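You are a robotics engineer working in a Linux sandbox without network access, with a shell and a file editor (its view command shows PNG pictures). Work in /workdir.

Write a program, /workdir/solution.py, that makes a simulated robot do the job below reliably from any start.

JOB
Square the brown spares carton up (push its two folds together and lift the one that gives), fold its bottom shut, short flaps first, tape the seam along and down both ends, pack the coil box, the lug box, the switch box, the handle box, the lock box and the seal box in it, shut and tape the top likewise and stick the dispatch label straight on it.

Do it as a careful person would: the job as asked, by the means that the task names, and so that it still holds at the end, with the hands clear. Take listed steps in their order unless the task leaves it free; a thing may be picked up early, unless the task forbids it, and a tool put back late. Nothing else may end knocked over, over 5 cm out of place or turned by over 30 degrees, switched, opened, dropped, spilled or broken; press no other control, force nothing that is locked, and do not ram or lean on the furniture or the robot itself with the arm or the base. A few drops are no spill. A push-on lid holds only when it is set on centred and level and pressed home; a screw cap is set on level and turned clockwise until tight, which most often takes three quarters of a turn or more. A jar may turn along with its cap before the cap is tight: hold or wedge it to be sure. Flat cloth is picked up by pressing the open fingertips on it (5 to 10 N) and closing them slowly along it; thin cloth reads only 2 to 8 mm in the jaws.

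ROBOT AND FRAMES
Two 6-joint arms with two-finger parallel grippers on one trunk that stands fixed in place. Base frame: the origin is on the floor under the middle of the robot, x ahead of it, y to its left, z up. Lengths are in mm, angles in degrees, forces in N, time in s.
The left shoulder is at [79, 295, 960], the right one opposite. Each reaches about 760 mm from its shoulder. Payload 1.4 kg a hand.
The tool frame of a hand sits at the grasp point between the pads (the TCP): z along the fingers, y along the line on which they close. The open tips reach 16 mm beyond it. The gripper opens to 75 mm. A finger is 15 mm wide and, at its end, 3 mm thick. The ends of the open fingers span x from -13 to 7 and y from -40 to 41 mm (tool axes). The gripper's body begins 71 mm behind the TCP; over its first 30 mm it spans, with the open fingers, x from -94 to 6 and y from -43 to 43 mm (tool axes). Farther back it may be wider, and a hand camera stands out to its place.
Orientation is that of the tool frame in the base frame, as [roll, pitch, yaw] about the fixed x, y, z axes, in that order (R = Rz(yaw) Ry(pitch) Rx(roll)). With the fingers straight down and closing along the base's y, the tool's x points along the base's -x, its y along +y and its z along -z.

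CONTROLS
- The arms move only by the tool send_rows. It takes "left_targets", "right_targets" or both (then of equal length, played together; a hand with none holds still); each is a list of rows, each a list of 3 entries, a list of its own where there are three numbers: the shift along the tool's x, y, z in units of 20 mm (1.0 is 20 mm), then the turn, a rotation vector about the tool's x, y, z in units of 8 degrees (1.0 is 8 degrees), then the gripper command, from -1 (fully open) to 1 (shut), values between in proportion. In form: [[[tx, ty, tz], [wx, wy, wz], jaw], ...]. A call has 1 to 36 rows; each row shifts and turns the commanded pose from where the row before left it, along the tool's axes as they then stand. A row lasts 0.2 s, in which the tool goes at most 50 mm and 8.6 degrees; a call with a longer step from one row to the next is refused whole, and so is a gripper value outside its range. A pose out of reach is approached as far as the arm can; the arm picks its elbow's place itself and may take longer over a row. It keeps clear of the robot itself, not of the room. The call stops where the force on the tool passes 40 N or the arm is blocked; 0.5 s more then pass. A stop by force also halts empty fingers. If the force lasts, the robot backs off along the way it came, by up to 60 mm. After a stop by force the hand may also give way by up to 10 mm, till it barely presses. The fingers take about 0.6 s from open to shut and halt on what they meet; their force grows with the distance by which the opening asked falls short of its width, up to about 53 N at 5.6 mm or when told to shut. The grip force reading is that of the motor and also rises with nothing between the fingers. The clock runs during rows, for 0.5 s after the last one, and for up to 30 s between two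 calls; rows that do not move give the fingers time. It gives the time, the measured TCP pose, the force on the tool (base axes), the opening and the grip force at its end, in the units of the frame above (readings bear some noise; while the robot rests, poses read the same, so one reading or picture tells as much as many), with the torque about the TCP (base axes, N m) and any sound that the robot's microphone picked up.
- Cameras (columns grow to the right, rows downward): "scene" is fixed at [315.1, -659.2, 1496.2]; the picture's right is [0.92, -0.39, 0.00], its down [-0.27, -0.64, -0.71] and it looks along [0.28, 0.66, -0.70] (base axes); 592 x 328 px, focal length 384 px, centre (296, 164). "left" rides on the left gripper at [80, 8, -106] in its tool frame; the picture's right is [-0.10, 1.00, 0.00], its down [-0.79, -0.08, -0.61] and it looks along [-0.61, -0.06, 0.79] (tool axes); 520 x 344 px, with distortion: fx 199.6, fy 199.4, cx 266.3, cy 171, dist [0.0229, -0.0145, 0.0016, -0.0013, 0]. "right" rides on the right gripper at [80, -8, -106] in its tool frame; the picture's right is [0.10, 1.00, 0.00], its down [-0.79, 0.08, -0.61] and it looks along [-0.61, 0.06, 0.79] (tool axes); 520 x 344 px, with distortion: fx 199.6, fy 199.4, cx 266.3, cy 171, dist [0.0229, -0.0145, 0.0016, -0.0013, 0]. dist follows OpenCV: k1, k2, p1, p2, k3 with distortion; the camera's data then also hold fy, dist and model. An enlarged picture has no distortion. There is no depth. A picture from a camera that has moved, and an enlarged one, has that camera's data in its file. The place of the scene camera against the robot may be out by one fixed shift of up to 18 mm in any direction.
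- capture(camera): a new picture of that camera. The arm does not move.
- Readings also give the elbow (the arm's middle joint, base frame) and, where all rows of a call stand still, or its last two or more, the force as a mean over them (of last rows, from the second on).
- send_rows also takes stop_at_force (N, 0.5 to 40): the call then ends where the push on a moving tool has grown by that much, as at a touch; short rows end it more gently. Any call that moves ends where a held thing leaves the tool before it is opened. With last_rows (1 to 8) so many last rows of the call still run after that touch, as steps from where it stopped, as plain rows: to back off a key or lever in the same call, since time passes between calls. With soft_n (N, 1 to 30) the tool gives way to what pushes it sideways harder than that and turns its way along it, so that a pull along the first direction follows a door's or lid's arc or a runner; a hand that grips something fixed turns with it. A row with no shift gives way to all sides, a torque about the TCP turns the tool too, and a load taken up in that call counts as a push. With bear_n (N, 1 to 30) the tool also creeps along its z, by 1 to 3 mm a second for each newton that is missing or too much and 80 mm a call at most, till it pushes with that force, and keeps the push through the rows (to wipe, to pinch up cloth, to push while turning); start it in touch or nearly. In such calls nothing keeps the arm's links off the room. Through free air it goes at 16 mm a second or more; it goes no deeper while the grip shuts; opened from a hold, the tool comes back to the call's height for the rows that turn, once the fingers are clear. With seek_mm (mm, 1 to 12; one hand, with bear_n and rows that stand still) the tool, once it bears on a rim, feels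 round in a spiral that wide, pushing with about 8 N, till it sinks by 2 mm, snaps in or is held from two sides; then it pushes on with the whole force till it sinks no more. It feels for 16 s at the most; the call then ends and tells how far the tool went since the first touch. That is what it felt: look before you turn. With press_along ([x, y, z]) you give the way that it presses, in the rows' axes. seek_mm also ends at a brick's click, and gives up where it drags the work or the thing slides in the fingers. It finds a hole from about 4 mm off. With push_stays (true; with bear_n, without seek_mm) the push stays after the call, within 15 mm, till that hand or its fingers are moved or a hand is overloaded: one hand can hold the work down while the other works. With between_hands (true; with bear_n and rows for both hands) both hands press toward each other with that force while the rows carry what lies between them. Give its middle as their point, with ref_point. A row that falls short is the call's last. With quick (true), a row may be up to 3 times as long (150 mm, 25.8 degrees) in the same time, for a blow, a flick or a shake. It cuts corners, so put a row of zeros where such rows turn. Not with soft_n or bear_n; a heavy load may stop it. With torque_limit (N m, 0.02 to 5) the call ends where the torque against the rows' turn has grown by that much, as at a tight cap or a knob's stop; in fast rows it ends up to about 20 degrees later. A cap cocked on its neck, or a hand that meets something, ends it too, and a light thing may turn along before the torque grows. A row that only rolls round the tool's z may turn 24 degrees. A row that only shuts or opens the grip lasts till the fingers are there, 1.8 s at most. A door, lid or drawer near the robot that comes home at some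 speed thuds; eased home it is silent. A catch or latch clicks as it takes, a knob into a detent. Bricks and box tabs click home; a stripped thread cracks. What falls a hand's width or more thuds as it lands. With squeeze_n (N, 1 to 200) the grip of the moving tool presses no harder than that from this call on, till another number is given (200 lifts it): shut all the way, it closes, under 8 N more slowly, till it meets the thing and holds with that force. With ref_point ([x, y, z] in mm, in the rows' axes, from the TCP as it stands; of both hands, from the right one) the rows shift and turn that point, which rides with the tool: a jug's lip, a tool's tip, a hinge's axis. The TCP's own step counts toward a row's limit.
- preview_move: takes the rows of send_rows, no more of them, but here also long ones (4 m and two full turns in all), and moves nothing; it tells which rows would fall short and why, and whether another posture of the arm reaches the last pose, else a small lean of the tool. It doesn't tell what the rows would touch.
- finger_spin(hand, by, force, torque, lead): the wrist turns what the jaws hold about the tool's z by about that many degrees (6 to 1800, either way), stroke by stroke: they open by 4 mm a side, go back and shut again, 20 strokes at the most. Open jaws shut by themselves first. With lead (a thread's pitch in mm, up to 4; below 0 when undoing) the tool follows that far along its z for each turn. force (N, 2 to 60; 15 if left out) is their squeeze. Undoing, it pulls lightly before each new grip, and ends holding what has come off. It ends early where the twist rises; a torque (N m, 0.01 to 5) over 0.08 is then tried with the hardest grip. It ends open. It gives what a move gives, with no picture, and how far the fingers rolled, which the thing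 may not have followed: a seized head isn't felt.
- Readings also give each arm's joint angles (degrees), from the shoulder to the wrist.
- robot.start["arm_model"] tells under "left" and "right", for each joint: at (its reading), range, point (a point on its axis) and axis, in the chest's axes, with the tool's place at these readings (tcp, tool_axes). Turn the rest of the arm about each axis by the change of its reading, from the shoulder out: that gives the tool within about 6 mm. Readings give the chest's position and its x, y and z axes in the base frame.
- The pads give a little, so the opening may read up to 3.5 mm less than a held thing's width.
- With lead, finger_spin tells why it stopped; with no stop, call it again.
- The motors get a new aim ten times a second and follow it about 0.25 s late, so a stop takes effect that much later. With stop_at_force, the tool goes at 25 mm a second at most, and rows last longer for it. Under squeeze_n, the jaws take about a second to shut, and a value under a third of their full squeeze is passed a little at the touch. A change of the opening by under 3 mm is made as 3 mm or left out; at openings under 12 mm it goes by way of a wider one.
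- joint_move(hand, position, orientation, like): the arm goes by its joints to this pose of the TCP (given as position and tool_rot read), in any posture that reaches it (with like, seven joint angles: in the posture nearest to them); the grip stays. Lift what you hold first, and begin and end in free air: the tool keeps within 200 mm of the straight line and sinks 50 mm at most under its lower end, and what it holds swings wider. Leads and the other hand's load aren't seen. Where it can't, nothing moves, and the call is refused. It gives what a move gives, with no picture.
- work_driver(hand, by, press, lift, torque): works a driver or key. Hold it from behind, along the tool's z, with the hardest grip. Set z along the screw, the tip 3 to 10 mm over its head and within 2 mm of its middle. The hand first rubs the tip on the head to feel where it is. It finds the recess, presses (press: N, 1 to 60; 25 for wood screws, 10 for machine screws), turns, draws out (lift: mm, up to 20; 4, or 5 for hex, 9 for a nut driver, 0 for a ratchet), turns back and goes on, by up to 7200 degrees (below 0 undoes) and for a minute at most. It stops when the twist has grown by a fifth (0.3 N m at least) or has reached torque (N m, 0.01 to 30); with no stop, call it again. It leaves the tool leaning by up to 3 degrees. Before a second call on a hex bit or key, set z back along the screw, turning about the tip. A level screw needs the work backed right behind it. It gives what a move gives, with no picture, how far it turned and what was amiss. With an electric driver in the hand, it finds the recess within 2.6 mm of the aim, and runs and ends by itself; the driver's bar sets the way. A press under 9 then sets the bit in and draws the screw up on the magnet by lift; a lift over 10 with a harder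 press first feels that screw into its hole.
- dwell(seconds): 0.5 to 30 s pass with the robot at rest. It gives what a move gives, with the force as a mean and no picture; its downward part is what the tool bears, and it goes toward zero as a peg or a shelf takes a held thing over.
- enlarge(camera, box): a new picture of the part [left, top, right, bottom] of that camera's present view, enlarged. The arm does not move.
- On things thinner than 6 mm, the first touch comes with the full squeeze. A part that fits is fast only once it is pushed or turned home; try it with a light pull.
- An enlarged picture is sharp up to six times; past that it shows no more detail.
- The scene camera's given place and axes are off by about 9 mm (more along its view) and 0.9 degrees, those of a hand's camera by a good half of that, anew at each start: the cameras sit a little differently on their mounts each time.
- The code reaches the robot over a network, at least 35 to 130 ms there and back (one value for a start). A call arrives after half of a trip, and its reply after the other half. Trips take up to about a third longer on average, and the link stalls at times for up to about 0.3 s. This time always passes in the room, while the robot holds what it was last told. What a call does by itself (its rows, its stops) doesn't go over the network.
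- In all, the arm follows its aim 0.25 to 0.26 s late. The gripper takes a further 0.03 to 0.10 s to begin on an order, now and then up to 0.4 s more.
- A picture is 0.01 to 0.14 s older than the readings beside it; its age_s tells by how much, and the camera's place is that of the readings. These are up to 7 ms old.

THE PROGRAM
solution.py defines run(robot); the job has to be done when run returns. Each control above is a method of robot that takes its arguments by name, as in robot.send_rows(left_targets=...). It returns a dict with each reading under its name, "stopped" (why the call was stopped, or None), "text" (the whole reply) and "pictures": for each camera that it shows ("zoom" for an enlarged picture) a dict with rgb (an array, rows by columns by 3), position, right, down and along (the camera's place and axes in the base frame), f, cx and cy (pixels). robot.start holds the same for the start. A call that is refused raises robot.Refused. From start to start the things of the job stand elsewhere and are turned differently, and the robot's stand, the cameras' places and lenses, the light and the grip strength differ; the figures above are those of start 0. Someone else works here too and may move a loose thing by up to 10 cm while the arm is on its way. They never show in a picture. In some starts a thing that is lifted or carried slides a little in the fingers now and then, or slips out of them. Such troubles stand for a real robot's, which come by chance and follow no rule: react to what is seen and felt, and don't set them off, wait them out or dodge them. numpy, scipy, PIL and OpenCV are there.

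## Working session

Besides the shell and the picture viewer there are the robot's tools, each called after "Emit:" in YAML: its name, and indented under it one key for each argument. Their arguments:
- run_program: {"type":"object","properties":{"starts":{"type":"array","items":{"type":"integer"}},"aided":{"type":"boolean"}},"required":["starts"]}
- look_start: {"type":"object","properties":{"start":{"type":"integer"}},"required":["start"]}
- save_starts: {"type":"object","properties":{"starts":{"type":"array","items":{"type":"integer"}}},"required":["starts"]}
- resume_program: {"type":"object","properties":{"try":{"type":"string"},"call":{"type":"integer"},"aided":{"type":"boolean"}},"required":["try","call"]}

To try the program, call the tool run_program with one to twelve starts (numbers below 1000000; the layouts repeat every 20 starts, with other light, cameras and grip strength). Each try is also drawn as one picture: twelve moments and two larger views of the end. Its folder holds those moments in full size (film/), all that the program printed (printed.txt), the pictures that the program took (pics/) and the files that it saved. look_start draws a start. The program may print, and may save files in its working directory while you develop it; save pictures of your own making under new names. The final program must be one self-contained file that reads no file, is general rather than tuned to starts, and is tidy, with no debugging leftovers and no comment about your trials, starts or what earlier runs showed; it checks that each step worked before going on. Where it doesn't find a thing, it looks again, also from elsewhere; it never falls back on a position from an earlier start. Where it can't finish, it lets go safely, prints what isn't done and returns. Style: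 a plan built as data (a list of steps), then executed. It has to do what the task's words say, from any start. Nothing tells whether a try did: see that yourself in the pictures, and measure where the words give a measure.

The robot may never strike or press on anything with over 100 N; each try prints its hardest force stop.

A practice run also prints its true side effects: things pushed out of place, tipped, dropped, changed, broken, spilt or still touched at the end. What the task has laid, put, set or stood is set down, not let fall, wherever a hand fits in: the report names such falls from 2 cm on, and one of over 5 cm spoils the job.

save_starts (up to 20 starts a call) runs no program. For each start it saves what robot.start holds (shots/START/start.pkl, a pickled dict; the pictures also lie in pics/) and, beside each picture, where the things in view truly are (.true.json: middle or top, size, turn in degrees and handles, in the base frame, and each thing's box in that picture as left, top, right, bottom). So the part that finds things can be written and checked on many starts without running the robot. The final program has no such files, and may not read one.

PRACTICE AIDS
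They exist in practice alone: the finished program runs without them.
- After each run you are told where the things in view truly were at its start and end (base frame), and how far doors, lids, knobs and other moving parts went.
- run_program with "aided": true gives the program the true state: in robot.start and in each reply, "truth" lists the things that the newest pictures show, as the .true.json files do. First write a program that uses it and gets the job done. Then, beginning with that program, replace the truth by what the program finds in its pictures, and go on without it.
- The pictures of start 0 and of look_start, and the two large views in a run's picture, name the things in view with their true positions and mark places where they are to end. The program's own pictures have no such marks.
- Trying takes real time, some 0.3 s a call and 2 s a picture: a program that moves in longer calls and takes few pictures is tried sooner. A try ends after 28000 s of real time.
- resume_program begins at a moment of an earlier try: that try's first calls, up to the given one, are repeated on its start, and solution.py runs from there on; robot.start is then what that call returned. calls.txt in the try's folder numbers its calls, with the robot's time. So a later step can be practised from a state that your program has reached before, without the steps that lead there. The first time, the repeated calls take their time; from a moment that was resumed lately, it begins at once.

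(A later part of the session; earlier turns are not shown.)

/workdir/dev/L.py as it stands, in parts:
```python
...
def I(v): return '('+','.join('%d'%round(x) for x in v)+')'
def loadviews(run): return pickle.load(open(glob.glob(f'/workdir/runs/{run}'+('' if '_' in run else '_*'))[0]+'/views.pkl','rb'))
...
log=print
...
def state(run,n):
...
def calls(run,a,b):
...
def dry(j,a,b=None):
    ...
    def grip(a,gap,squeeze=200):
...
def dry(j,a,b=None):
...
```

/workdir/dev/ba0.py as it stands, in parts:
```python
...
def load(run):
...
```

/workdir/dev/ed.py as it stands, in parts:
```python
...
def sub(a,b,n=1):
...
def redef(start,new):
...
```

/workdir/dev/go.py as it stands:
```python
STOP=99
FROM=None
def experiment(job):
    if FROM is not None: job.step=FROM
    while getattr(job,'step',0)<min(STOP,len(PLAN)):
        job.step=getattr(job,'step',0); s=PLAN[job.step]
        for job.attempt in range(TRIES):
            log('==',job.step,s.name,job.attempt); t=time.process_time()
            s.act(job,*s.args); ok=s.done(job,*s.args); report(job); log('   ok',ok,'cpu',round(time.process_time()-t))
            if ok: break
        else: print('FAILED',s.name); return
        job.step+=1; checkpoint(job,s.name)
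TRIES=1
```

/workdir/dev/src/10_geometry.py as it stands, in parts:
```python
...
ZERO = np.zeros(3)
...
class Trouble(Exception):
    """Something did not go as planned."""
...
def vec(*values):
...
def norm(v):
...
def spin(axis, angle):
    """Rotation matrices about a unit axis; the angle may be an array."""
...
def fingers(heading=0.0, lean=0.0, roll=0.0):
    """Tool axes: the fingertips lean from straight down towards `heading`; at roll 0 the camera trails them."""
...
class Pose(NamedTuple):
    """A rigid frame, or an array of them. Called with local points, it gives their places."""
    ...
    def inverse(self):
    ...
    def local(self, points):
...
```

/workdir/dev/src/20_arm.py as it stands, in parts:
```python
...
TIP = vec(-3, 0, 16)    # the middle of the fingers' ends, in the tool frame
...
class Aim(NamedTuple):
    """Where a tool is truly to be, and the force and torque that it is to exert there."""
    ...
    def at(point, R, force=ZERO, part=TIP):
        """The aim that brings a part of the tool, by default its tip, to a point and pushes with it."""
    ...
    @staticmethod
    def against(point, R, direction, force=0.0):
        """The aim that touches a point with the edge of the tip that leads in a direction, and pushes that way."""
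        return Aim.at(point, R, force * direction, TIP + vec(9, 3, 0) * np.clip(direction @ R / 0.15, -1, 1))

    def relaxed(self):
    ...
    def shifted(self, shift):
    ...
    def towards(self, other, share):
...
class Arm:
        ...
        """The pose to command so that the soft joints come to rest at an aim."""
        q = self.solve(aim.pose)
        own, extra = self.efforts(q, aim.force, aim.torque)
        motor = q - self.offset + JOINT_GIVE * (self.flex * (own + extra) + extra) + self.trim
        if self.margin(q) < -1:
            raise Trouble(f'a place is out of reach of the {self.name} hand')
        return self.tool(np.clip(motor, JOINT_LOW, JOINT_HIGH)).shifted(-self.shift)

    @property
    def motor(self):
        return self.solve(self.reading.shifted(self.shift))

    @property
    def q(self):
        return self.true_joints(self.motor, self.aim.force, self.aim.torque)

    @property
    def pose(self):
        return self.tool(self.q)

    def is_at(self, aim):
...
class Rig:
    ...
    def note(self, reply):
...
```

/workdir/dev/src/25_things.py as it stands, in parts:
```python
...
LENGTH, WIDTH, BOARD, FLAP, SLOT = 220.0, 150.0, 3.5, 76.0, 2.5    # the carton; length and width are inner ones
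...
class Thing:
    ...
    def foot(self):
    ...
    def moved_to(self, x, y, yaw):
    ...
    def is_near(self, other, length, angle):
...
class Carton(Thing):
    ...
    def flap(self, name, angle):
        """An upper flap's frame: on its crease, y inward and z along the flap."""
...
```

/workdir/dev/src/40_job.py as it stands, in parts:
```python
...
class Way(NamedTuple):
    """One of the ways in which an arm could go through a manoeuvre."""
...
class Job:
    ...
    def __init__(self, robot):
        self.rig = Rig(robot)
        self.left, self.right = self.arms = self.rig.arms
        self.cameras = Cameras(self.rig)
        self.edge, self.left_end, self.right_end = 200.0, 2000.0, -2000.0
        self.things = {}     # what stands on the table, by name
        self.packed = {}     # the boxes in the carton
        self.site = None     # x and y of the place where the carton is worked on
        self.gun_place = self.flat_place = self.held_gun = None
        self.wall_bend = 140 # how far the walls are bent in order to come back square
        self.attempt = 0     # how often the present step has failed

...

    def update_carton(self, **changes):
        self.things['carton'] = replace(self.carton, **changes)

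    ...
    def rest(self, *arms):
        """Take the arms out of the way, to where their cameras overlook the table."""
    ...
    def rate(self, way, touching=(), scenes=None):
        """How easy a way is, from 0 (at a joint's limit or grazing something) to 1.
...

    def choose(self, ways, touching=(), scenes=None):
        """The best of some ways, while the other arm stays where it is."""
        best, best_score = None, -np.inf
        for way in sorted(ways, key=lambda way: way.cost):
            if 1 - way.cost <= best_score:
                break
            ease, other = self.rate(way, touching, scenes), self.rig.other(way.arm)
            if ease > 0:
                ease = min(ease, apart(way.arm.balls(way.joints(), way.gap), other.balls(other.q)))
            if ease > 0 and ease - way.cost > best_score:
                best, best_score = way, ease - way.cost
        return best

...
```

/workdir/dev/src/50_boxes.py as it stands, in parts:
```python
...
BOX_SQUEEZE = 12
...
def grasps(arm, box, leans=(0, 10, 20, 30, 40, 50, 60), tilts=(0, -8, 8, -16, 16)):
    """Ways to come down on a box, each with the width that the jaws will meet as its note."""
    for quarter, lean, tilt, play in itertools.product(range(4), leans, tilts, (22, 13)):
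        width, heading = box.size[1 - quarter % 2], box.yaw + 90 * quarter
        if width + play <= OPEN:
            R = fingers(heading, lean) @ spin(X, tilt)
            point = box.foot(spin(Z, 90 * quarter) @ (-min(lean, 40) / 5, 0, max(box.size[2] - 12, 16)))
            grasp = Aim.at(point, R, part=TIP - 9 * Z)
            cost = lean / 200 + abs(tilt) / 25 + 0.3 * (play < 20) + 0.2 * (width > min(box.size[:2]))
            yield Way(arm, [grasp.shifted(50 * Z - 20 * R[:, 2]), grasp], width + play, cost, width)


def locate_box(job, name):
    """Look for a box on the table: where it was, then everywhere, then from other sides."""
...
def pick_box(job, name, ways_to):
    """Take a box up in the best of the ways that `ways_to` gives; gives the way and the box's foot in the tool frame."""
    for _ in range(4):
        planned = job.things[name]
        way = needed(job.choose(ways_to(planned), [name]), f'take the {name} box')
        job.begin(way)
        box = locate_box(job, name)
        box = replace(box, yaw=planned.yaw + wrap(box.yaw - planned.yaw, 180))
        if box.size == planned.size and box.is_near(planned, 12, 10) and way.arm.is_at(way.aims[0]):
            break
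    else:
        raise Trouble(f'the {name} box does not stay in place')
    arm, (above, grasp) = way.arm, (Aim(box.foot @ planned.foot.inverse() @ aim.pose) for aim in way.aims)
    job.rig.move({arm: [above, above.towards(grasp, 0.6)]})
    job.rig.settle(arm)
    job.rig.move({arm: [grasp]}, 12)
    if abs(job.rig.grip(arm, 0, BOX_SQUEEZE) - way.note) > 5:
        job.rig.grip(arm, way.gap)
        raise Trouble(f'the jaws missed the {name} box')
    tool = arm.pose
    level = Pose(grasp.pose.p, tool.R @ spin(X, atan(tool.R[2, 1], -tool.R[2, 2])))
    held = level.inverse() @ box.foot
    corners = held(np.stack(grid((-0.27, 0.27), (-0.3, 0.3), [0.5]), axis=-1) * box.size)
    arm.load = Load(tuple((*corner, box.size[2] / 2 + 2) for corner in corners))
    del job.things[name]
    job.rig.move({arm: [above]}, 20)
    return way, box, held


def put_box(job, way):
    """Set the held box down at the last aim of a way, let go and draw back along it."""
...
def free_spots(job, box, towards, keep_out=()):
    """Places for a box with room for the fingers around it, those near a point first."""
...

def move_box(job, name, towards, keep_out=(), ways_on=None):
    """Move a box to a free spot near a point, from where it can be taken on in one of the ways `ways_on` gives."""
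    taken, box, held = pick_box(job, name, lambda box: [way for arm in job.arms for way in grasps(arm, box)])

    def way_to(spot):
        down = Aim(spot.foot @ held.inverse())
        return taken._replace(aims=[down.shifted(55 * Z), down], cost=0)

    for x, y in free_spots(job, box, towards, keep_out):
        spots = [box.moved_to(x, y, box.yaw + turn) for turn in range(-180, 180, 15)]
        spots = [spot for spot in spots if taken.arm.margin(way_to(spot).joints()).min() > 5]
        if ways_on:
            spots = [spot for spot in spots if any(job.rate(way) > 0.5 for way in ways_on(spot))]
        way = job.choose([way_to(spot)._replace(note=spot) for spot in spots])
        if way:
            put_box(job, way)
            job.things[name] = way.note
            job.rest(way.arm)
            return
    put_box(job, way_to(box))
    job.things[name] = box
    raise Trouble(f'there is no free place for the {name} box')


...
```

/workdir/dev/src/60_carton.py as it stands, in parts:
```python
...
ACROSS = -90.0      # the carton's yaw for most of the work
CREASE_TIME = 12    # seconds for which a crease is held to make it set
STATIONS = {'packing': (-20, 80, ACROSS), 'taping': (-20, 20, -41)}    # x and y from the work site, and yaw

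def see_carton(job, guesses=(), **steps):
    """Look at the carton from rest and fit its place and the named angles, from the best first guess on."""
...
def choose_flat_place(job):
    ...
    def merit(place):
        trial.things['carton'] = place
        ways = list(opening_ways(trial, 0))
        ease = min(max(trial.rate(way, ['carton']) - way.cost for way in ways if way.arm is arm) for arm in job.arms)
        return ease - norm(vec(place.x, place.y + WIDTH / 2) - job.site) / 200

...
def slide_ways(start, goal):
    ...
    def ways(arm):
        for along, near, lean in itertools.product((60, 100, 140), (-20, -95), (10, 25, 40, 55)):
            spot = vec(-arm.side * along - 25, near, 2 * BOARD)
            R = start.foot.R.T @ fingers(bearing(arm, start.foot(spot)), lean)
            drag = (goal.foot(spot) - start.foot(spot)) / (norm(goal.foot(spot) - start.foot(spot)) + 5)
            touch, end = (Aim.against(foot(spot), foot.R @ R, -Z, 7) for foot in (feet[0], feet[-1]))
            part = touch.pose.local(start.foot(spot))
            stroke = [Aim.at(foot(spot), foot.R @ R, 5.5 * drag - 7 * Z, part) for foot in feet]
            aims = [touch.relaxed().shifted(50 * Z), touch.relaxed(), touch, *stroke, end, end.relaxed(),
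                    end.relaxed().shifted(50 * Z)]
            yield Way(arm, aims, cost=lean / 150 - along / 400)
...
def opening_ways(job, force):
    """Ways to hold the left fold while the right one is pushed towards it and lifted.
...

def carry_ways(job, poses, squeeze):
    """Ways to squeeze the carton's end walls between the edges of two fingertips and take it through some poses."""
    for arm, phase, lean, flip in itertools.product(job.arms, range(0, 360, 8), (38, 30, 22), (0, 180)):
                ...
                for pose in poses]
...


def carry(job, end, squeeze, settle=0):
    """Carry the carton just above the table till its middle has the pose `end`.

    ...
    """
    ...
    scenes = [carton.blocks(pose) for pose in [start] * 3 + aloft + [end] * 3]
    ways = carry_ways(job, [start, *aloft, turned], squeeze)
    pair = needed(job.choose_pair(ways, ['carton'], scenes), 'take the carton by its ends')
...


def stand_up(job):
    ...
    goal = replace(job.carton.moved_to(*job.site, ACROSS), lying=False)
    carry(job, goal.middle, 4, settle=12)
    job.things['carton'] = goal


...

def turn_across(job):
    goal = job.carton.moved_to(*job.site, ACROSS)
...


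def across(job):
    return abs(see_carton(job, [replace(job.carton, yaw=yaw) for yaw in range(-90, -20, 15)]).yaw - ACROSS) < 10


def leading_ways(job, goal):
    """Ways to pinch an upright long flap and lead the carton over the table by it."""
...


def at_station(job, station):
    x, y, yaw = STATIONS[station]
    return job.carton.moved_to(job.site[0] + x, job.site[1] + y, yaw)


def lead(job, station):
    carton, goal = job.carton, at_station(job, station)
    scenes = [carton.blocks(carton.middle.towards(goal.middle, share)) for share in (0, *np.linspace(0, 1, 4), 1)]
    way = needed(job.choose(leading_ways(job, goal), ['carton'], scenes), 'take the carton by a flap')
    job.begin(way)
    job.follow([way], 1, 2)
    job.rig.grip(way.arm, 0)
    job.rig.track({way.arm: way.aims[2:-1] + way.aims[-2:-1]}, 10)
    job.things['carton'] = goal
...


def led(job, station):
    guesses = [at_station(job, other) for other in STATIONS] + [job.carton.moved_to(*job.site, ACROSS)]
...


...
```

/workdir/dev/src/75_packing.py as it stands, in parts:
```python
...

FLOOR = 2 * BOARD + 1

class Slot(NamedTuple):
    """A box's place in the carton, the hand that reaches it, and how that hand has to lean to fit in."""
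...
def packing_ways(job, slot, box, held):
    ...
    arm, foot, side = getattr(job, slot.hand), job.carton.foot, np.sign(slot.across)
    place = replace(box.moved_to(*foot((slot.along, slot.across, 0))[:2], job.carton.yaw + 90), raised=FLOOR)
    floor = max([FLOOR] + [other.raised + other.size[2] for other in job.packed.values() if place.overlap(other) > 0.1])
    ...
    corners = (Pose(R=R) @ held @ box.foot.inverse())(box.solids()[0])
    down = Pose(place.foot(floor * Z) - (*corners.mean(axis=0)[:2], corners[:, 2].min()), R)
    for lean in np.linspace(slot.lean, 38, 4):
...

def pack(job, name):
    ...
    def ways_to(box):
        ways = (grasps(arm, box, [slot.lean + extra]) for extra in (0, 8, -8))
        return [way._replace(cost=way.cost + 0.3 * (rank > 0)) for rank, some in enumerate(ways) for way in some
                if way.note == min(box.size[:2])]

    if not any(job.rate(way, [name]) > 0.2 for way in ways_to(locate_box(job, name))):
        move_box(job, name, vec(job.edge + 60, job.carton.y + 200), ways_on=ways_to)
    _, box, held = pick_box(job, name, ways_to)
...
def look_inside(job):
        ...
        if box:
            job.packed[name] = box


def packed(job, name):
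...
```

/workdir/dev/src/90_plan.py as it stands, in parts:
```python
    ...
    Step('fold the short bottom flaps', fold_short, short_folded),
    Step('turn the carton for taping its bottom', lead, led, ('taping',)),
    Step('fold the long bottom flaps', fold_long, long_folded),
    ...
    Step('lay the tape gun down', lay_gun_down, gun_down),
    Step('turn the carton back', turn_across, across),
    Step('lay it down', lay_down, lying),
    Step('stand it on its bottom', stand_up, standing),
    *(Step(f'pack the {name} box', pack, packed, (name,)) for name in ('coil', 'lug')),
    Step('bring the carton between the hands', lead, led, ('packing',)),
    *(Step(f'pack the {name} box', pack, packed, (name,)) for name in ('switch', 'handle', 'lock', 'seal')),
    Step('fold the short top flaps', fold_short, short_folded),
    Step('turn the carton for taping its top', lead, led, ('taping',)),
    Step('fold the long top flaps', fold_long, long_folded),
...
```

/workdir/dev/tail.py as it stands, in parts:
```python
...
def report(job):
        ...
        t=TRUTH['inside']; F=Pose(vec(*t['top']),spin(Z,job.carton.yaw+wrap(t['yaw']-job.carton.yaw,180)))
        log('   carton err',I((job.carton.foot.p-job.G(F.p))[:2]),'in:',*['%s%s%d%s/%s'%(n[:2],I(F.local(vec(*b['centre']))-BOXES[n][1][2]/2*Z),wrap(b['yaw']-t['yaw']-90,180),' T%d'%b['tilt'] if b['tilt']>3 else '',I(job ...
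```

Emit:
resume_program:
  try: "050_start0"
  call: 388
  aided: true

```text
start 0: the program ran to its end; ended at 739 s after 38 calls; force stops 0; side effects: none; picture: runs/053_start0/film.png
truly, at the start (base frame, mm): brown spares carton middle [493.0, -65.0, 742.0], turned -75.0 degrees; coil box middle [620.0, 199.0, 759.0], turned -93.0 degrees; brown spares carton inside top [450.0, -76.0, 818.0], turned -75.0 degrees; lug box middle [615.0, 103.0, 757.0], turned 108.0 degrees; switch box middle [524.0, 132.0, 755.0], turned -177.0 degrees; handle box middle [436.0, 208.0, 754.0], turned -80.0 degrees; lock box middle [573.0, 320.0, 753.0], turned -13.0 degrees; seal box middle [492.0, 302.0, 752.0], turned -3.0 degrees; dispatch label middle [725.0, 154.0, 815.0], turned -79.0 degrees; brown spares carton front bottom flap middle [407.0, -88.0, 742.0], turned to 0.0 degrees (shut 90.0, open 0.0); brown spares carton left bottom flap middle [402.0, -53.0, 748.0], turned to 0.0 degrees (shut 90.0, open 0.0); brown spares carton back bottom flap middle [445.0, -233.0, 751.0], turned to 0.0 degrees (shut 90.0, open 0.0); brown spares carton left wall middle [484.0, -31.0, 748.0], turned to 2.0 degrees (shut 90.0, open 0.0); brown spares carton back wall middle [531.0, -210.0, 751.0], turned to 178.0 degrees (shut 90.0, open 0.0); brown spares carton left top flap middle [567.0, -10.0, 748.0], turned to 0.0 degrees (shut 90.0, open 0.0); brown spares carton front top flap middle [579.0, -43.0, 742.0], turned to 0.0 degrees (shut 90.0, open 0.0)
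truly, at the end (base frame, mm): brown spares carton middle [536.0, -145.0, 792.0], turned -90.0 degrees; coil box middle [403.0, 62.0, 759.0], turned 162.0 degrees; brown spares carton inside top [459.0, -145.0, 748.0], turned -90.0 degrees; lug box middle [615.0, 103.0, 757.0], turned 108.0 degrees; switch box middle [400.0, 278.0, 755.0], turned 73.0 degrees; handle box middle [436.0, 208.0, 754.0], turned -80.0 degrees; lock box middle [573.0, 320.0, 753.0], turned -13.0 degrees; seal box middle [492.0, 302.0, 752.0], turned -3.0 degrees; dispatch label middle [725.0, 154.0, 815.0], turned -79.0 degrees; brown spares carton left wall middle [458.0, -32.0, 792.0], turned to 90.6 degrees (shut 90.0, open 0.0); brown spares carton left bottom flap middle [458.0, -71.0, 746.0], turned to 89.9 degrees (shut 90.0, open 0.0); brown spares carton left top flap middle [458.0, -33.0, 877.0], turned to 0.0 degrees (shut 90.0, open 0.0); brown spares carton back wall middle [382.0, -144.0, 792.0], turned to 89.4 degrees (shut 90.0, open 0.0); brown spares carton back bottom flap middle [420.0, -144.0, 742.0], turned to 90.2 degrees (shut 90.0, open 0.0); brown spares carton front bottom flap middle [498.0, -145.0, 742.0], turned to 90.2 degrees (shut 90.0, open 0.0); brown spares carton back top flap middle [383.0, -144.0, 881.0], turned to 1.0 degrees (shut 90.0, open 0.0)
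truly, parts that move: brown spares carton front bottom flap turns from 90 (shut) to 0 (open) degrees: 0 at the start, 0 to 90.2 on the way, 90.2 at the end; brown spares carton left bottom flap turns from 90 (shut) to 0 (open) degrees: 0 at the start, 0 to 89.9 on the way, 89.9 at the end; brown spares carton back bottom flap turns from 90 (shut) to 0 (open) degrees: 0 at the start, 0 to 90.2 on the way, 90.2 at the end; brown spares carton left wall turns from 90 (shut) to 0 (open) degrees: 2 at the start, 2 to 90.6 on the way, 90.6 at the end; brown spares carton back wall turns from 90 (shut) to 0 (open) degrees: 178 at the start, 89.4 to 178 on the way, 89.4 at the end; brown spares carton left top flap turns from 90 (shut) to 0 (open) degrees: 0 at the start, 0 to 0 on the way, 0 at the end; brown spares carton front top flap turns from 90 (shut) to 0 (open) degrees: 0 at the start, 0 to 0.9 on the way, 0.9 at the end; brown spares carton back top flap turns from 90 (shut) to 0 (open) degrees: 1 at the start, 1 to 1 on the way, 1 at the end
EXC Trouble('the jaws missed the coil box')
```

```bash
cd /workdir/dev; ./lg
```

```text
# /workdir/runs/053_start0
== 18 pack the coil box 0
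Traceback (most recent call last):
  File "solution.py", line 2077, in run
    try: experiment(job)
         ~~~~~~~~~~^^^^^
  File "solution.py", line 2136, in experiment
    s.act(job,*s.args); ok=s.done(job,*s.args); report(job); log('   ok',ok,'cpu',round(time.process_time()-t))
    ~~~~~^^^^^^^^^^^^^
  File "solution.py", line 1970, in pack
    _, box, held = pick_box(job, name, ways_to)
                   ~~~~~~~~^^^^^^^^^^^^^^^^^^^^
  File "solution.py", line 1302, in pick_box
    raise Trouble(f'the jaws missed the {name} box')
L.Trouble: the jaws missed the coil box
```

```bash
cd /workdir/dev; cat > x_.py <<'E'
from L import *
V,T,j=loadviews('053'); a=j.right
for n,k,r,T in pickle.load(open('/workdir/runs/053_start0/log.pkl','rb')):
    if n>=395 and k=='send_rows':
        j.rig.note(r); t=T.get('coil box'); print(n,r['t'],*[h.name[0]+I(h.pose.p)+'g%.1f f%.0f'%(r[h.name+'_finger_gap'],r[h.name+'_finger_force']) for h in j.arms],t and (I(j.G(t['centre'])),t['yaw'],t['tilt']))
print(r['text'][:300])
E
python3 x_.py
```

```text
397 696.1 l(599,202,801)g73.7 f0 r(224,-301,1096)g0.0 f36 ('(613,198,759)', -93.0, 0)
398 696.8 l(597,202,794)g73.7 f0 r(224,-301,1096)g0.0 f37 ('(613,198,759)', -93.0, 0)
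399 697.6 l(597,202,795)g73.7 f0 r(224,-301,1096)g0.0 f36 ('(613,198,759)', -93.0, 0)
400 698.4 l(598,202,798)g73.7 f0 r(224,-301,1096)g0.0 f35 ('(613,198,759)', -93.0, 0)
401 699.5 l(603,202,778)g73.7 f0 r(224,-301,1096)g0.0 f36 ('(613,198,759)', -93.0, 0)
402 702.1 l(604,201,778)g51.7 f10 r(224,-301,1096)g0.0 f36 ('(613,198,759)', -93.0, 0)
403 703.5 l(590,202,832)g51.7 f10 r(224,-301,1096)g0.0 f35 ('(598,201,812)', -93.0, 2)
404 707.6 l(394,69,819)g51.7 f10 r(224,-301,1096)g0.0 f36 ('(392,65,798)', 163.0, 2)
405 708.3 l(395,68,823)g51.7 f9 r(224,-301,1096)g0.0 f36 ('(393,63,802)', 162.0, 1)
406 709.1 l(396,68,827)g51.7 f10 r(224,-301,1096)g0.0 f36 ('(393,63,806)', 162.0, 1)
407 710.3 l(400,68,788)g51.7 f10 r(224,-301,1096)g0.0 f36 ('(397,62,768)', 162.0, 2)
408 711.0 l(397,69,784)g51.7 f9 r(224,-301,1096)g0.0 f36 ('(395,63,764)', 162.0, 1)
409 712.0 l(397,69,779)g51.7 f9 r(224,-301,1096)g0.0 f36 ('(395,63,759)', 162.0, 0)
410 713.8 l(397,69,779)g73.3 f0 r(224,-301,1096)g0.0 f36 ('(395,63,759)', 162.0, 0)
411 715.0 l(397,68,828)g73.3 f0 r(224,-301,1096)g0.0 f36 ('(395,63,759)', 162.0, 0)
412 718.4 l(282,215,1078)g73.3 f0 r(224,-301,1096)g0.0 f36 ('(395,63,759)', 162.0, 0)
413 726.5 l(282,215,1078)g73.3 f0 r(431,76,1024)g73.7 f0 ('(395,63,759)', 162.0, 0)
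414 728.7 l(282,215,1078)g73.3 f0 r(384,60,843)g73.7 f0 ('(395,63,759)', 162.0, 0)
415 729.4 l(282,215,1078)g73.3 f0 r(385,57,840)g73.7 f0 ('(395,63,759)', 162.0, 0)
416 730.2 l(282,215,1078)g73.3 f0 r(385,58,840)g73.7 f0 ('(395,63,759)', 162.0, 0)
417 731.0 l(282,215,1078)g73.3 f0 r(384,57,840)g73.7 f0 ('(395,63,759)', 162.0, 0)
421 732.5 l(282,215,1078)g73.3 f0 r(389,65,805)g73.7 f0 ('(395,63,759)', 162.0, 0)
422 733.3 l(282,215,1078)g73.3 f0 r(386,63,799)g73.7 f0 ('(395,63,759)', 162.0, 0)
423 734.1 l(282,215,1078)g73.3 f0 r(388,64,801)g73.7 f0 ('(395,63,759)', 162.0, 0)
424 735.3 l(282,215,1078)g73.3 f0 r(389,65,776)g73.7 f0 ('(395,63,759)', 162.0, 0)
425 737.6 l(282,215,1078)g73.3 f0 r(389,65,772)g57.4 f10 ('(395,63,759)', 162.0, 0)
426 739.0 l(282,215,1078)g73.3 f0 r(390,65,771)g74.5 f0 ('(395,63,759)', 162.0, 0)Traceback (most recent call last):
  File "/workdir/dev/x_.py", line 6, in <module>
    print(r['text'][:300])
          ~^^^^^^^^
KeyError: 'text'
```

```bash
cd /workdir/dev; cat > y_.py <<'E'
from ed import *
sub("if abs(job.rig.grip(arm, 0, BOX_SQUEEZE) - way.note) > 5:","if not -5 < job.rig.grip(arm, 0, BOX_SQUEEZE) - way.note < 9:")
redef("def move_box(",'''
def move_box(job, name, towards, keep_out=(), ways_on=None):
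    """Move a box to a free spot near a point, from where it can be taken on in one of the ways `ways_on` gives."""
    taken, box, held = pick_box(job, name, lambda box: [way for arm in job.arms for way in grasps(arm, box)])

    def way_to(spot):
        down = Aim(spot.foot @ held.inverse())
        return taken._replace(aims=[down.shifted(55 * Z), down], cost=norm(vec(spot.x, spot.y) - towards) / 300, note=spot)

    ways = []
    for x, y in free_spots(job, box, towards, keep_out):
        for way in (way_to(box.moved_to(x, y, box.yaw + turn)) for turn in range(-180, 180, 15)):
            if job.rate(way) > 0:
                ways.append(way._replace(cost=way.cost + (1 - job.merit(ways_on(way.note)) if ways_on else 0)))
        if sum(way.cost < 1.5 for way in ways) > 60:
            break
    way = job.choose(way for way in ways if way.cost < 9) or way_to(box)
    put_box(job, way)
    job.things[name] = way.note
    job.rest(way.arm)
    if way.note is box:
        raise Trouble(f'there is no free place for the {name} box')
''')
sub('''    def choose(self, ways,''','''    def merit(self, ways, touching=()):
        """The ease less the cost of the best of some ways."""
        rated = ((self.rate(way, touching), way.cost) for way in ways)
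        return max((ease - cost for ease, cost in rated if ease > 0), default=-99)

    def choose(self, ways,''')
sub("""        ways = (grasps(arm, box, [slot.lean + extra]) for extra in (0, 8, -8))
        return [way._replace(cost=way.cost + 0.3 * (rank > 0)) for rank, some in enumerate(ways) for way in some
                if way.note == min(box.size[:2])]

    if not any(job.rate(way, [name]) > 0.2 for way in ways_to(locate_box(job, name))):
""","""        return [way for way in grasps(arm, box, slot.lean + vec(0, 6, -6, 12)) if way.note == min(box.size[:2])]

    if job.merit(ways_to(locate_box(job, name)), [name]) < 0.1:
""")
sub("cost = lean / 200 + abs(tilt) / 25","cost = 0.3 * abs(lean - leans[0]) / np.ptp(leans) + abs(tilt) / 25")
sub("""        ways = list(opening_ways(trial, 0))
        ease = min(max(trial.rate(way, ['carton']) - way.cost for way in ways if way.arm is arm) for arm in job.arms)
""","""        ease = min(trial.merit((way for way in opening_ways(trial, 0) if way.arm is arm), ['carton']) for arm in job.arms)
""")
sub('"""Ways to come down on a box, each with the width that the jaws will meet as its note."""','"""Ways to come down on a box, best with the first lean; their note is the width that the jaws will meet."""')
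E
python3 y_.py; cat > x_.py <<'E'
from L import *
j=state('050',388); dry(j,18,25)
E
time python3 x_.py 2>&1 | cut -c1-100 | grep -v "=99"; python3 b.py go 050 388 STOP=29
```

```text
18 pack the coil box
   way l  cost0.10 margin(17,22) q3 lug=24 table=68 own(99,32) sep=447
   way l  cost0.03 margin(58,68) q4 carton=28 table=68 own() sep=306
   way r  cost0.00 margin(16,28) q4 carton=25 table=69 own(102,33) sep=129
19 pack the lug box
   way l  cost0.15 margin(28,30) q3 label=47 table=60 own(94,28) sep=369
   way l  cost0.03 margin(57,54) q3 carton=29 table=60 own() sep=317
   way r  cost0.00 margin(19,19) q6 carton=19 table=65 own(102,33) sep=88
20 bring the carton between the hands
21 pack the switch box
   way l  cost0.00 margin(30,28) q3 handle=25 table=52 own(92,27) sep=477
22 pack the handle box
   way l  cost0.00 margin(44,43) q3 seal=56 table=52 own(92,26) sep=416
23 pack the lock box
   way l  cost0.00 margin(16,20) q4 seal=16 table=57 own(102,35) sep=474
   way l  cost0.04 margin(37,46) q4 carton=26 table=57 own() sep=379
   way r  cost0.64 margin(60,61) q5 carton=17 table=40 own(87,27) sep=41
24 pack the seal box
   way l  cost0.04 margin(37,46) q4 carton=21 table=57 own() sep=373
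   way r  cost0.74 margin(53,54) q6 carton=18 table=44 own(93,31) sep=44
real	0m37.725s
user	0m37.586s
sys	0m0.201s
```

```bash
cd /workdir/dev; cat > y_.py <<'E'
from ed import *
import re
s=open('src/75_packing.py').read()
s=re.sub(r"SLOTS = \{.*?\}\n","""SLOTS = {'coil': Slot(0, -33, 'right', 0), 'lug': Slot(7, 33, 'right', -2),
         'switch': Slot(-77, -31, 'right', 36), 'handle': Slot(-71, 31, 'right', 34),
         'lock': Slot(78, -31, 'left', 37), 'seal': Slot(80, 31, 'left', 37)}
""",s,flags=re.S); open('src/75_packing.py','w').write(s)
sub("for name in ('coil', 'lug')),","for name in ('coil', 'lug', 'switch', 'handle')),")
sub("for name in ('switch', 'handle', 'lock', 'seal')),","for name in ('lock', 'seal')),")
sub("""        if sum(way.cost < 1.5 for way in ways) > 60:
            break
""","""        if any(way.cost < norm(vec(x, y) - towards) / 300 + 0.25 for way in ways):
            break
""")
E
python3 y_.py; time python3 x_.py 2>&1 | cut -c1-100 ; python3 b.py go 050 388 STOP=29
```

```text
18 pack the coil box
   way l  cost0.10 margin(17,22) q3 lug=24 table=68 own(99,32) sep=447
   way l  cost0.06 margin(61,67) q4 carton=20 table=68 own() sep=312
   way r  cost0.00 margin(13,13) q6 carton=34 table=67 own(100,31) sep=76
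   way r  cost0.38 margin(14,25,31,33,29,36) q4 =99 table=74 own(96,48,16,0,5,-1) sep=240
19 pack the lug box
   way l  cost0.15 margin(28,30) q3 label=47 table=60 own(94,28) sep=369
   way l  cost0.03 margin(57,54) q3 carton=29 table=60 own() sep=317
   way r  cost0.00 margin(22,22) q6 carton=26 table=62 own(99,30) sep=68
   way r  cost0.11 margin(15,27,35,41,39,45) q4 =99 table=69 own(98,52,24,5,7,0) sep=256
20 pack the switch box
   way l  cost0.05 margin(52,57) q4 handle=18 table=62 own(103,34) sep=458
   way l  cost0.03 margin(46,56) q4 carton=19 table=62 own() sep=298
   way r  cost0.00 margin(38,43) q4 carton=37 table=52 own(92,27) sep=51
   way r  cost0.36 margin(16,31,40,49,52,53) q4 =99 table=51 own(67,27,9,9,10,2) sep=265
21 pack the handle box
   way r  cost0.64 margin(40,38) q3 seal=60 table=43 own(86,27) sep=45
   way r  cost0.34 margin(29,42,52,52,52,52) q4 =99 table=54 own(69,28,6,6,9,4) sep=274
22 bring the carton between the hands
   way r  cost0.07 margin(23,35,37,38,39,27) q4 =99 table=201 own(80,29,29,29,29,80) sep=180
23 pack the lock box
   way l  cost0.00 margin(23,33) q4 seal=15 table=37 own(94,29) sep=448
   way l  cost0.38 margin(10,9,27,36,39,44) q3 =99 table=85 own(99,55,19,9,10,6) sep=193
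24 pack the seal box
   way l  cost0.00 margin(15,17) q6 carton=76 table=37 own(97,32) sep=433
   way l  cost0.37 margin(23,21,34,42,36,37) q3 =99 table=81 own(96,53,18,11,11,6) sep=202
real	0m7.886s
user	0m7.919s
sys	0m0.133s
```

```bash
cd /workdir/dev; sed -i 's/\[name\]) < 0.1:/[name]) < 0.45:/' src/75_packing.py; python3 b.py go 050 388 STOP=29
```

```text
(no output)
```

Emit:
resume_program:
  try: "050_start0"
  call: 388
  aided: true

```text
start 0: the program ran to its end; ended at 974 s after 216 calls; force stops 0; side effects: none; picture: runs/054_start0/film.png
truly, at the start (base frame, mm): brown spares carton middle [493.0, -65.0, 742.0], turned -75.0 degrees; coil box middle [620.0, 199.0, 759.0], turned -93.0 degrees; brown spares carton inside top [450.0, -76.0, 818.0], turned -75.0 degrees; lug box middle [615.0, 103.0, 757.0], turned 108.0 degrees; switch box middle [524.0, 132.0, 755.0], turned -177.0 degrees; handle box middle [436.0, 208.0, 754.0], turned -80.0 degrees; lock box middle [573.0, 320.0, 753.0], turned -13.0 degrees; seal box middle [492.0, 302.0, 752.0], turned -3.0 degrees; dispatch label middle [725.0, 154.0, 815.0], turned -79.0 degrees; brown spares carton front bottom flap middle [407.0, -88.0, 742.0], turned to 0.0 degrees (shut 90.0, open 0.0); brown spares carton left bottom flap middle [402.0, -53.0, 748.0], turned to 0.0 degrees (shut 90.0, open 0.0); brown spares carton back bottom flap middle [445.0, -233.0, 751.0], turned to 0.0 degrees (shut 90.0, open 0.0); brown spares carton left wall middle [484.0, -31.0, 748.0], turned to 2.0 degrees (shut 90.0, open 0.0); brown spares carton back wall middle [531.0, -210.0, 751.0], turned to 178.0 degrees (shut 90.0, open 0.0); brown spares carton left top flap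 middle [567.0, -10.0, 748.0], turned to 0.0 degrees (shut 90.0, open 0.0); brown spares carton front top flap middle [579.0, -43.0, 742.0], turned to 0.0 degrees (shut 90.0, open 0.0)
truly, at the end (base frame, mm): brown spares carton middle [521.0, -139.0, 792.0], turned -95.0 degrees; coil box middle [413.0, -128.0, 762.0], turned -5.0 degrees; lug box middle [476.0, -141.0, 762.0], turned -4.0 degrees; switch box middle [421.0, -56.0, 762.0], turned 175.0 degrees; handle box middle [486.0, -68.0, 761.0], turned -7.0 degrees; lock box middle [573.0, 320.0, 753.0], turned -13.0 degrees; seal box middle [492.0, 302.0, 752.0], turned -3.0 degrees; dispatch label middle [725.0, 154.0, 815.0], turned -79.0 degrees; brown spares carton right top flap middle [435.0, -243.0, 877.0], turned to -0.1 degrees (shut 90.0, open 0.0); brown spares carton back top flap middle [367.0, -123.0, 881.0], turned to -1.5 degrees (shut 90.0, open 0.0); brown spares carton left top flap middle [455.0, -20.0, 877.0], turned to 0.1 degrees (shut 90.0, open 0.0); brown spares carton right wall middle [434.0, -243.0, 792.0], turned to 90.6 degrees (shut 90.0, open 0.0); brown spares carton back wall middle [368.0, -123.0, 792.0], turned to 89.4 degrees (shut 90.0, open 0.0); brown spares carton front top flap middle [522.0, -139.0, 881.0], turned to -0.9 degrees (shut 90.0, open 0.0); brown spares carton left wall middle [455.0, -20.0, 792.0], turned to 90.6 degrees (shut 90.0, open 0.0); brown spares carton right bottom flap middle [438.0, -205.0, 746.0], turned to 89.8 degrees (shut 90.0, open 0.0)
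truly, parts that move: brown spares carton front bottom flap turns from 90 (shut) to 0 (open) degrees: 0 at the start, 0 to 90.2 on the way, 90.2 at the end; brown spares carton left bottom flap turns from 90 (shut) to 0 (open) degrees: 0 at the start, 0 to 89.9 on the way, 89.8 at the end; brown spares carton back bottom flap turns from 90 (shut) to 0 (open) degrees: 0 at the start, 0 to 90.2 on the way, 90 at the end; brown spares carton left wall turns from 90 (shut) to 0 (open) degrees: 2 at the start, 2 to 90.6 on the way, 90.6 at the end; brown spares carton back wall turns from 90 (shut) to 0 (open) degrees: 178 at the start, 89.4 to 178 on the way, 89.4 at the end; brown spares carton left top flap turns from 90 (shut) to 0 (open) degrees: 0 at the start, 0 to 0.1 on the way, 0.1 at the end; brown spares carton front top flap turns from 90 (shut) to 0 (open) degrees: 0 at the start, -0.9 to 0.9 on the way, -0.9 at the end; brown spares carton back top flap turns from 90 (shut) to 0 (open) degrees: 1 at the start, -7.1 to 1 on the way, -1.5 at the end
FAILED bring the carton between the hands
```

```bash
cd /workdir/dev; ./lg
```

```text
# /workdir/runs/054_start0
== 18 pack the coil box 0
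   seen (448,-143,-89) corner 89  (0,0,0,0) | true lw=90 c(532,-143,792) -89 90
   carton err (3,2) in: co(-1,-29,-2)1/(1,-30)
   ok True cpu 3
CHECKPOINT 442 pack the coil box t 759.9
== 19 pack the lug box 0
   seen (452,-142,-90) corner 89  (0,0,0,0) | true lw=90 c(536,-143,792) -90 90
   carton err (3,1) in: co(-1,-32,-2)0/(2,-34) lu(5,33,-2)2/(8,31)
   ok True cpu 3
CHECKPOINT 501 pack the lug box t 838.0
== 20 pack the switch box 0
   seen (452,-142,-90) corner 89  (0,0,0,0) | true lw=90 c(536,-143,792) -90 90
   carton err (3,1) in: co(-1,-32,-2)0/(0,-35) lu(5,33,-2)2/(6,30) sw(-74,-32,-1)1/(-74,-34)
   ok True cpu 4
CHECKPOINT 555 pack the switch box t 908.5
== 21 pack the handle box 0
   seen (452,-142,-89) corner 89  (0,0,0,0) | true lw=90 c(536,-143,792) -90 90
   carton err (3,1) in: co(-1,-32,-3)0/(1,-35) lu(5,33,-2)2/(9,31) sw(-74,-31,-1)1/(-75,-33) ha(-69,35,-1)-1/(-70,35)
   ok True cpu 1
CHECKPOINT 590 pack the handle box t 954.6
== 22 bring the carton between the hands 0
   seen (437,-132,-95) corner 89  (0,0,0,0) | true bt=-1 lw=90 c(521,-139,792) -95 90
   carton err (2,0) in: co(-1,-32,-5)0/(14,-18) lu(6,32,-3)1/(14,47) sw(-74,-31,-1)0/(-62,-25) ha(-67,35,-1)-2/(-65,44)
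   ok False cpu 0
```

```bash
cd /workdir/dev; cat > x_.py <<'E'
from L import *
calls('054',591,606)
calls('054',423,436)
E
python3 x_.py
```

```text
591 958.6 l(290,215,1077)(0,0,1) r(378,-135,965)(-1,0,1) [536.0, -143.0, 792.0] 
592 959.4 l(290,215,1077)(0,-1,0) r(382,-133,967)(-1,0,0) [536.0, -143.0, 792.0] 
593 961.0 l(290,215,1077)(0,0,-1) r(382,-132,915)(0,1,1) [536.0, -143.0, 792.0] 
594 962.5 l(290,215,1077)(0,0,-1) r(380,-132,913)(0,-1,1) [536.0, -143.0, 792.0] 
595 963.7 l(290,215,1077)(0,0,0) r(377,-120,918)(-2,-5,5) [535.0, -141.0, 797.0] 
596 965.1 l(290,215,1077)(0,-1,0) r(369,-94,921)(-1,-8,10) [529.0, -131.0, 801.0] 
597 966.6 l(290,215,1077)(1,0,0) r(364,-76,927)(1,-10,17) [528.0, -128.0, 810.0] 
598 967.6 l(290,215,1077)(0,0,0) r(362,-75,927)(0,-12,19) [526.0, -131.0, 809.0] 
599 969.0 l(290,215,1077)(0,0,-1) r(350,-32,895)(2,-1,0) [523.0, -141.0, 792.0] 
600 971.0 l(290,215,1077)(0,0,0) r(354,-51,964)(0,1,-1) [521.0, -139.0, 792.0] 
601 973.7 l(290,215,1077)(0,0,0) r(231,-295,1106)(1,0,0) [521.0, -139.0, 792.0] 
423 727.4 l(289,213,1076)(0,-1,-1) r(388,82,778)(0,0,0) [536.0, -145.0, 792.0] 
424 730.2 l(289,213,1076)(0,0,-1) r(388,82,775)(0,-1,0) [536.0, -145.0, 792.0] 
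425 731.5 l(289,213,1076)(0,0,0) r(384,78,835)(1,2,-1) [536.0, -145.0, 792.0] 
426 736.2 l(289,213,1076)(0,1,0) r(439,-83,1000)(0,1,-2) [536.0, -145.0, 792.0] 
427 737.0 l(289,213,1076)(0,0,0) r(441,-85,1001)(-2,-1,-2) [536.0, -145.0, 792.0] 
428 737.7 l(289,213,1076)(0,0,0) r(442,-84,1004)(-1,0,-2) [536.0, -145.0, 792.0] 
429 741.3 l(289,213,1076)(0,0,-1) r(429,-132,805)(0,0,-2) [536.0, -145.0, 792.0] 
430 742.1 l(289,213,1076)(1,0,0) r(427,-135,801)(1,0,-2) [536.0, -144.0, 792.0] 
431 743.1 l(289,213,1076)(0,0,0) r(427,-136,788)(0,0,-2) [536.0, -144.0, 792.0] 
432 744.4 l(289,213,1076)(0,0,-1) r(428,-136,788)(-1,0,1) [532.0, -143.0, 792.0] 
433 748.2 l(289,213,1076)(0,-1,0) r(441,-83,1005)(-2,-1,-1) [532.0, -143.0, 792.0] 
434 751.2 l(289,213,1076)(0,0,0) r(229,-298,1105)(1,1,1) [532.0, -143.0, 792.0] 
```

```bash
cd /workdir/dev; cat > y_.py <<'E'
from ed import *
sub("STATIONS = {'packing': (-20, 80, ACROSS), 'taping': (-20, 20, -41)}    # x and y from the work site, and yaw",
"STATIONS = {'site': (0, 0, ACROSS), 'packing': (-20, 80, ACROSS), 'taping': (-20, 20, -41)}    # from the work site")
redef("def carry_ways(",'''
def carry_ways(job, poses):
    """Ways to squeeze the carton's end walls between the edges of two fingertips and take it through some poses."""
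    lifts = [ZERO] + [job.carton_weight / 2 * Z] * (len(poses) - 2) + [ZERO]
    for arm, phase, lean, flip in itertools.product(job.arms, range(0, 360, 8), (38, 30, 22), (0, 180)):
        own = spin(X, phase) @ spin(Y, arm.side * lean) @ spin(Z, 90 + flip)
        aims = [Aim.against(pose(-arm.side * (LENGTH / 2 + BOARD) * X), pose.R @ own, arm.side * pose.R[:, 0],
                            3 + job.carton_weight, lift) for pose, lift in zip(poses, lifts)]
        first, last = aims[0].relaxed(), aims[-1].relaxed()
        before, after = (-arm.side * pose.R[:, 0] for pose in (poses[0], poses[-1]))
        yield Way(arm, [first.shifted(30 * before), first, *aims, last, last.shifted(30 * after)], cost=(38 - lean) / 100)
''')
sub("def against(point, R, direction, force=0.0):","def against(point, R, direction, force=0.0, drag=ZERO):")
sub("Aim.at(point, R, force * direction, TIP","Aim.at(point, R, force * direction + drag, TIP")
sub("""            part = touch.pose.local(start.foot(spot))
            stroke = [Aim.at(foot(spot), foot.R @ R, 5.5 * drag - 7 * Z, part) for foot in feet]
""","""            stroke = [Aim.against(foot(spot), foot.R @ R, -Z, 7, 5.5 * drag) for foot in feet]
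""")
sub("def carry(job, end, squeeze, settle=0):","def carry(job, end, settle=0):")
sub("carry_ways(job, [start, *aloft, turned], squeeze)","carry_ways(job, [start, *aloft, turned])")
sub(", 4, settle=12)",", settle=12)",2)
redef("def turn_across(",'''
def at_station(job, station):
    x, y, yaw = STATIONS[station]
    return job.carton.moved_to(job.site[0] + x, job.site[1] + y, yaw)


def lift_over(job, station):
    goal = at_station(job, station)
    carry(job, goal.middle)
    job.things['carton'] = goal
''')
redef("def across(",'')
s=open('src/60_carton.py').read(); i=s.rindex('def at_station'); k=s.index('def lead(job'); open('src/60_carton.py','w').write(s[:i]+s[k:])
redef("def leading_ways(",'''
def leading_ways(job, goal, flaps):
    """Ways to pinch an upright flap and lead the carton over the table by it."""
    carton, lift = job.carton, 0.4 * job.carton_weight * Z
    for arm, name, along, heading, lean in itertools.product(job.arms, flaps, (0, -40, 40), (0, 180), (0, 20, 40)):
        pinch = carton.foot.inverse() @ carton.flap(name, 0) @ Pose(vec(along, 0, FLAP - 14), fingers(heading, lean))
        first, last = Aim(carton.foot @ pinch), Aim(goal.foot @ pinch)
        aims = [Aim(carton.foot.towards(goal.foot, share) @ pinch, lift).shifted(2 * lift) for share in (0, 1 / 3, 2 / 3, 1)]
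        yield Way(arm, [first.shifted(55 * Z), first, *aims, last, last.shifted(55 * Z)], 45, abs(along) / 100 + lean / 300)
''')
sub("def lead(job, station):","def lead(job, station, *flaps):")
sub("leading_ways(job, goal),","leading_ways(job, goal, flaps),")
sub("way.aims[2:-1] + way.aims[-2:-1]}, 10)","way.aims[2:-1]}, 10)")
redef("def led(",'''
def arrived(job, station, *_):
    return see_carton(job, [at_station(job, other) for other in STATIONS]).is_near(at_station(job, station), 20, 7)
''')
sub("bottom', lead, led, ('taping',))","bottom', lead, arrived, ('taping', 'front', 'back'))")
sub("turn_across, across)","lift_over, arrived, ('site',))")
sub("lead, led, ('packing',))","lead, arrived, ('packing', 'left'))")
sub("top', lead, led, ('taping',))","top', lift_over, arrived, ('taping',))")
sub("""    def update_carton(""","""    @property
    def carton_weight(self):
        return 1 + 1.1 * len(self.packed)

    def update_carton(""")
# packed boxes are kept in the carton's frame
sub("# the boxes in the carton","# the boxes in the carton, by their places in its frame")
sub("place = replace(box.moved_to(*foot((slot.along, slot.across, 0))[:2], job.carton.yaw + 90), raised=FLOOR)","place = box.moved_to(slot.along, slot.across, 90)")
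sub("down = Pose(place.foot(floor * Z) -","down = Pose(foot((slot.along, slot.across, floor)) -")
sub("            job.packed[name] = box\n","            job.packed[name] = box.moved_to(*carton.foot.local(box.foot.p)[:2], box.yaw - carton.yaw)\n")
sub("FLOOR = 2 * BOARD + 1","FLOOR = 6.0")
E
python3 y_.py; sed -i 's/I(job.carton.foot.local(job.packed\[n\].foot.p)\[:2\])/I(job.packed[n].foot.p[:2])/' tail.py
cat > g2.py <<'E'
E
cat go.py > g2.py; cat >> g2.py <<'E'
_e=experiment
def experiment(job):
    job.packed={n:b.moved_to(*job.carton.foot.local(b.foot.p)[:2],90) for n,b in job.packed.items()}; _e(job)
E
cat > x_.py <<'E'
from L import *
j=state('054',590); dry(j,22,28)
E
python3 x_.py | cut -c1-150; python3 b.py g2 054 590 STOP=29
```

```text
22 bring the carton between the hands
   way l  cost0.13 margin(42,54,53,57,61,64,64,53) q4 =99 table=173 own(68,24,19,19,19,27) sep=206
23 pack the lock box
   way l  cost0.00 margin(23,33) q4 seal=15 table=37 own(94,29) sep=449
   way l  cost0.37 margin(24,24,34,40,44,46) q4 =99 table=45 own(61,23,9,9,10,6) sep=212
24 pack the seal box
   way l  cost0.00 margin(15,17) q6 carton=76 table=37 own(97,32) sep=432
   way l  cost0.37 margin(35,32,40,45,40,39) q3 =99 table=45 own(60,24,11,11,9,6) sep=218
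25 fold the short top flaps
   way l (0, 50, 0, 28) cost0.00 margin(40,41,48,50,48,46,45) q5 =99 table=111 own(61,45,48,43,34,29,19) sep=302
   way r (0, 62, 0, 28) cost0.06 margin(13,21,32,38,44,48,47) q6 =99 table=99 own(66,46,51,43,31,28,7) sep=333
26 turn the carton for taping its top
   way l  cost0.00 margin(25,27,27,24,46,48,49,32,17,17,17,17) q6 label=71 table=66 own(58,28,28,28,28,28,28,28,28,28,28,58) sep=248
   way r  cost0.08 margin(37,36,36,37,48,48,44,42,24,27,27,17) q4 =99 table=68 own(52,23,23,23,23,23,23,23,23,23,23,52) sep=405
27 fold the long top flaps
   way l (50, 50, 90, 28) cost0.17 margin(43,48,51,53,55,56,57) q3 =99 table=149 own(54,37,40,42,45,47,41) sep=264
   way r (0, 50, -90, 0) cost0.00 margin(30,31,33,34,34,34,33) q3 =99 table=133 own(66,43,47,50,48,41,25) sep=363
```

```bash
cd /workdir/dev; python3 -c "
from ed import *
sub('for share in (0, *np.linspace(0, 1, 4), 1)]','for share in (0, 0, 0, 1 / 3, 2 / 3, 1, 1, 1)]')"; python3 b.py g2 054 590 STOP=29
```

```text
(no output)
```

Emit:
resume_program:
  try: "054_start0"
  call: 590
  aided: true

```text
start 0: the program ran to its end; ended at 1020 s after 48 calls; force stops 0; side effects: none; picture: runs/055_start0/film.png
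truly, at the start (base frame, mm): brown spares carton middle [493.0, -65.0, 742.0], turned -75.0 degrees; coil box middle [620.0, 199.0, 759.0], turned -93.0 degrees; brown spares carton inside top [450.0, -76.0, 818.0], turned -75.0 degrees; lug box middle [615.0, 103.0, 757.0], turned 108.0 degrees; switch box middle [524.0, 132.0, 755.0], turned -177.0 degrees; handle box middle [436.0, 208.0, 754.0], turned -80.0 degrees; lock box middle [573.0, 320.0, 753.0], turned -13.0 degrees; seal box middle [492.0, 302.0, 752.0], turned -3.0 degrees; dispatch label middle [725.0, 154.0, 815.0], turned -79.0 degrees; brown spares carton front bottom flap middle [407.0, -88.0, 742.0], turned to 0.0 degrees (shut 90.0, open 0.0); brown spares carton left bottom flap middle [402.0, -53.0, 748.0], turned to 0.0 degrees (shut 90.0, open 0.0); brown spares carton back bottom flap middle [445.0, -233.0, 751.0], turned to 0.0 degrees (shut 90.0, open 0.0); brown spares carton left wall middle [484.0, -31.0, 748.0], turned to 2.0 degrees (shut 90.0, open 0.0); brown spares carton back wall middle [531.0, -210.0, 751.0], turned to 178.0 degrees (shut 90.0, open 0.0); brown spares carton left top flap middle [567.0, -10.0, 748.0], turned to 0.0 degrees (shut 90.0, open 0.0); brown spares carton front top flap middle [579.0, -43.0, 742.0], turned to 0.0 degrees (shut 90.0, open 0.0)
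truly, at the end (base frame, mm): brown spares carton middle [517.0, -78.0, 792.0], turned -90.0 degrees; coil box middle [408.0, -77.0, 764.0], turned -1.0 degrees; lug box middle [473.0, -83.0, 762.0], turned 2.0 degrees; switch box middle [409.0, -3.0, 762.0], turned 180.0 degrees; handle box middle [476.0, -9.0, 761.0], turned -2.0 degrees; lock box middle [410.0, -158.0, 760.0], turned -180.0 degrees; seal box middle [492.0, 302.0, 752.0], turned -3.0 degrees; dispatch label middle [725.0, 154.0, 815.0], turned -79.0 degrees; brown spares carton left top flap middle [440.0, 36.0, 877.0], turned to -1.4 degrees (shut 90.0, open 0.0); brown spares carton right top flap middle [440.0, -188.0, 877.0], turned to -0.0 degrees (shut 90.0, open 0.0); brown spares carton back top flap middle [364.0, -75.0, 881.0], turned to 0.9 degrees (shut 90.0, open 0.0); brown spares carton left wall middle [440.0, 36.0, 792.0], turned to 90.6 degrees (shut 90.0, open 0.0); brown spares carton right wall middle [439.0, -188.0, 792.0], turned to 90.6 degrees (shut 90.0, open 0.0); brown spares carton back wall middle [363.0, -75.0, 792.0], turned to 89.4 degrees (shut 90.0, open 0.0); brown spares carton front top flap middle [517.0, -78.0, 881.0], turned to -0.9 degrees (shut 90.0, open 0.0); brown spares carton left bottom flap middle [440.0, -3.0, 746.0], turned to 89.9 degrees (shut 90.0, open 0.0)
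truly, parts that move: brown spares carton front bottom flap turns from 90 (shut) to 0 (open) degrees: 0 at the start, 0 to 90.2 on the way, 90.2 at the end; brown spares carton left bottom flap turns from 90 (shut) to 0 (open) degrees: 0 at the start, 0 to 89.9 on the way, 89.9 at the end; brown spares carton back bottom flap turns from 90 (shut) to 0 (open) degrees: 0 at the start, 0 to 90.2 on the way, 90.2 at the end; brown spares carton left wall turns from 90 (shut) to 0 (open) degrees: 2 at the start, 2 to 90.6 on the way, 90.6 at the end; brown spares carton back wall turns from 90 (shut) to 0 (open) degrees: 178 at the start, 89.4 to 178 on the way, 89.4 at the end; brown spares carton left top flap turns from 90 (shut) to 0 (open) degrees: 0 at the start, -4.5 to 0.6 on the way, -1.4 at the end; brown spares carton front top flap turns from 90 (shut) to 0 (open) degrees: 0 at the start, -0.9 to 0.9 on the way, -0.9 at the end; brown spares carton back top flap turns from 90 (shut) to 0 (open) degrees: 1 at the start, 0.9 to 1 on the way, 0.9 at the end
FAILED pack the lock box
```

```bash
cd /workdir/dev; W=250 ./lg
```

```text
# /workdir/runs/055_start0
== 22 bring the carton between the hands 0
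   seen (432,-76,-90) corner 89  (0,0,0,0) | true lt=-1 lw=90 c(517,-77,792) -90 90
   carton err (2,1) in: co(0,-32,-3)-1/(1,-35) lu(6,33,-2)2/(9,31) sw(-74,-30,-1)0/(-75,-33) ha(-68,36,-1)-2/(-70,35)
   ok True cpu 0
CHECKPOINT 608 bring the carton between the hands t 975.5
== 23 pack the lock box 0
   seen (433,-75,-90) corner 89  (0,0,0,0) | true lt=-1 lw=90 c(517,-78,792) -90 90
   carton err (2,1) in: co(0,-32,-3)-1/(-1,-35) lu(6,33,-3)2/(5,30) sw(-74,-31,-1)0/(-75,-33) ha(-68,36,-1)-2/(-72,34)
   ok False cpu 1
```

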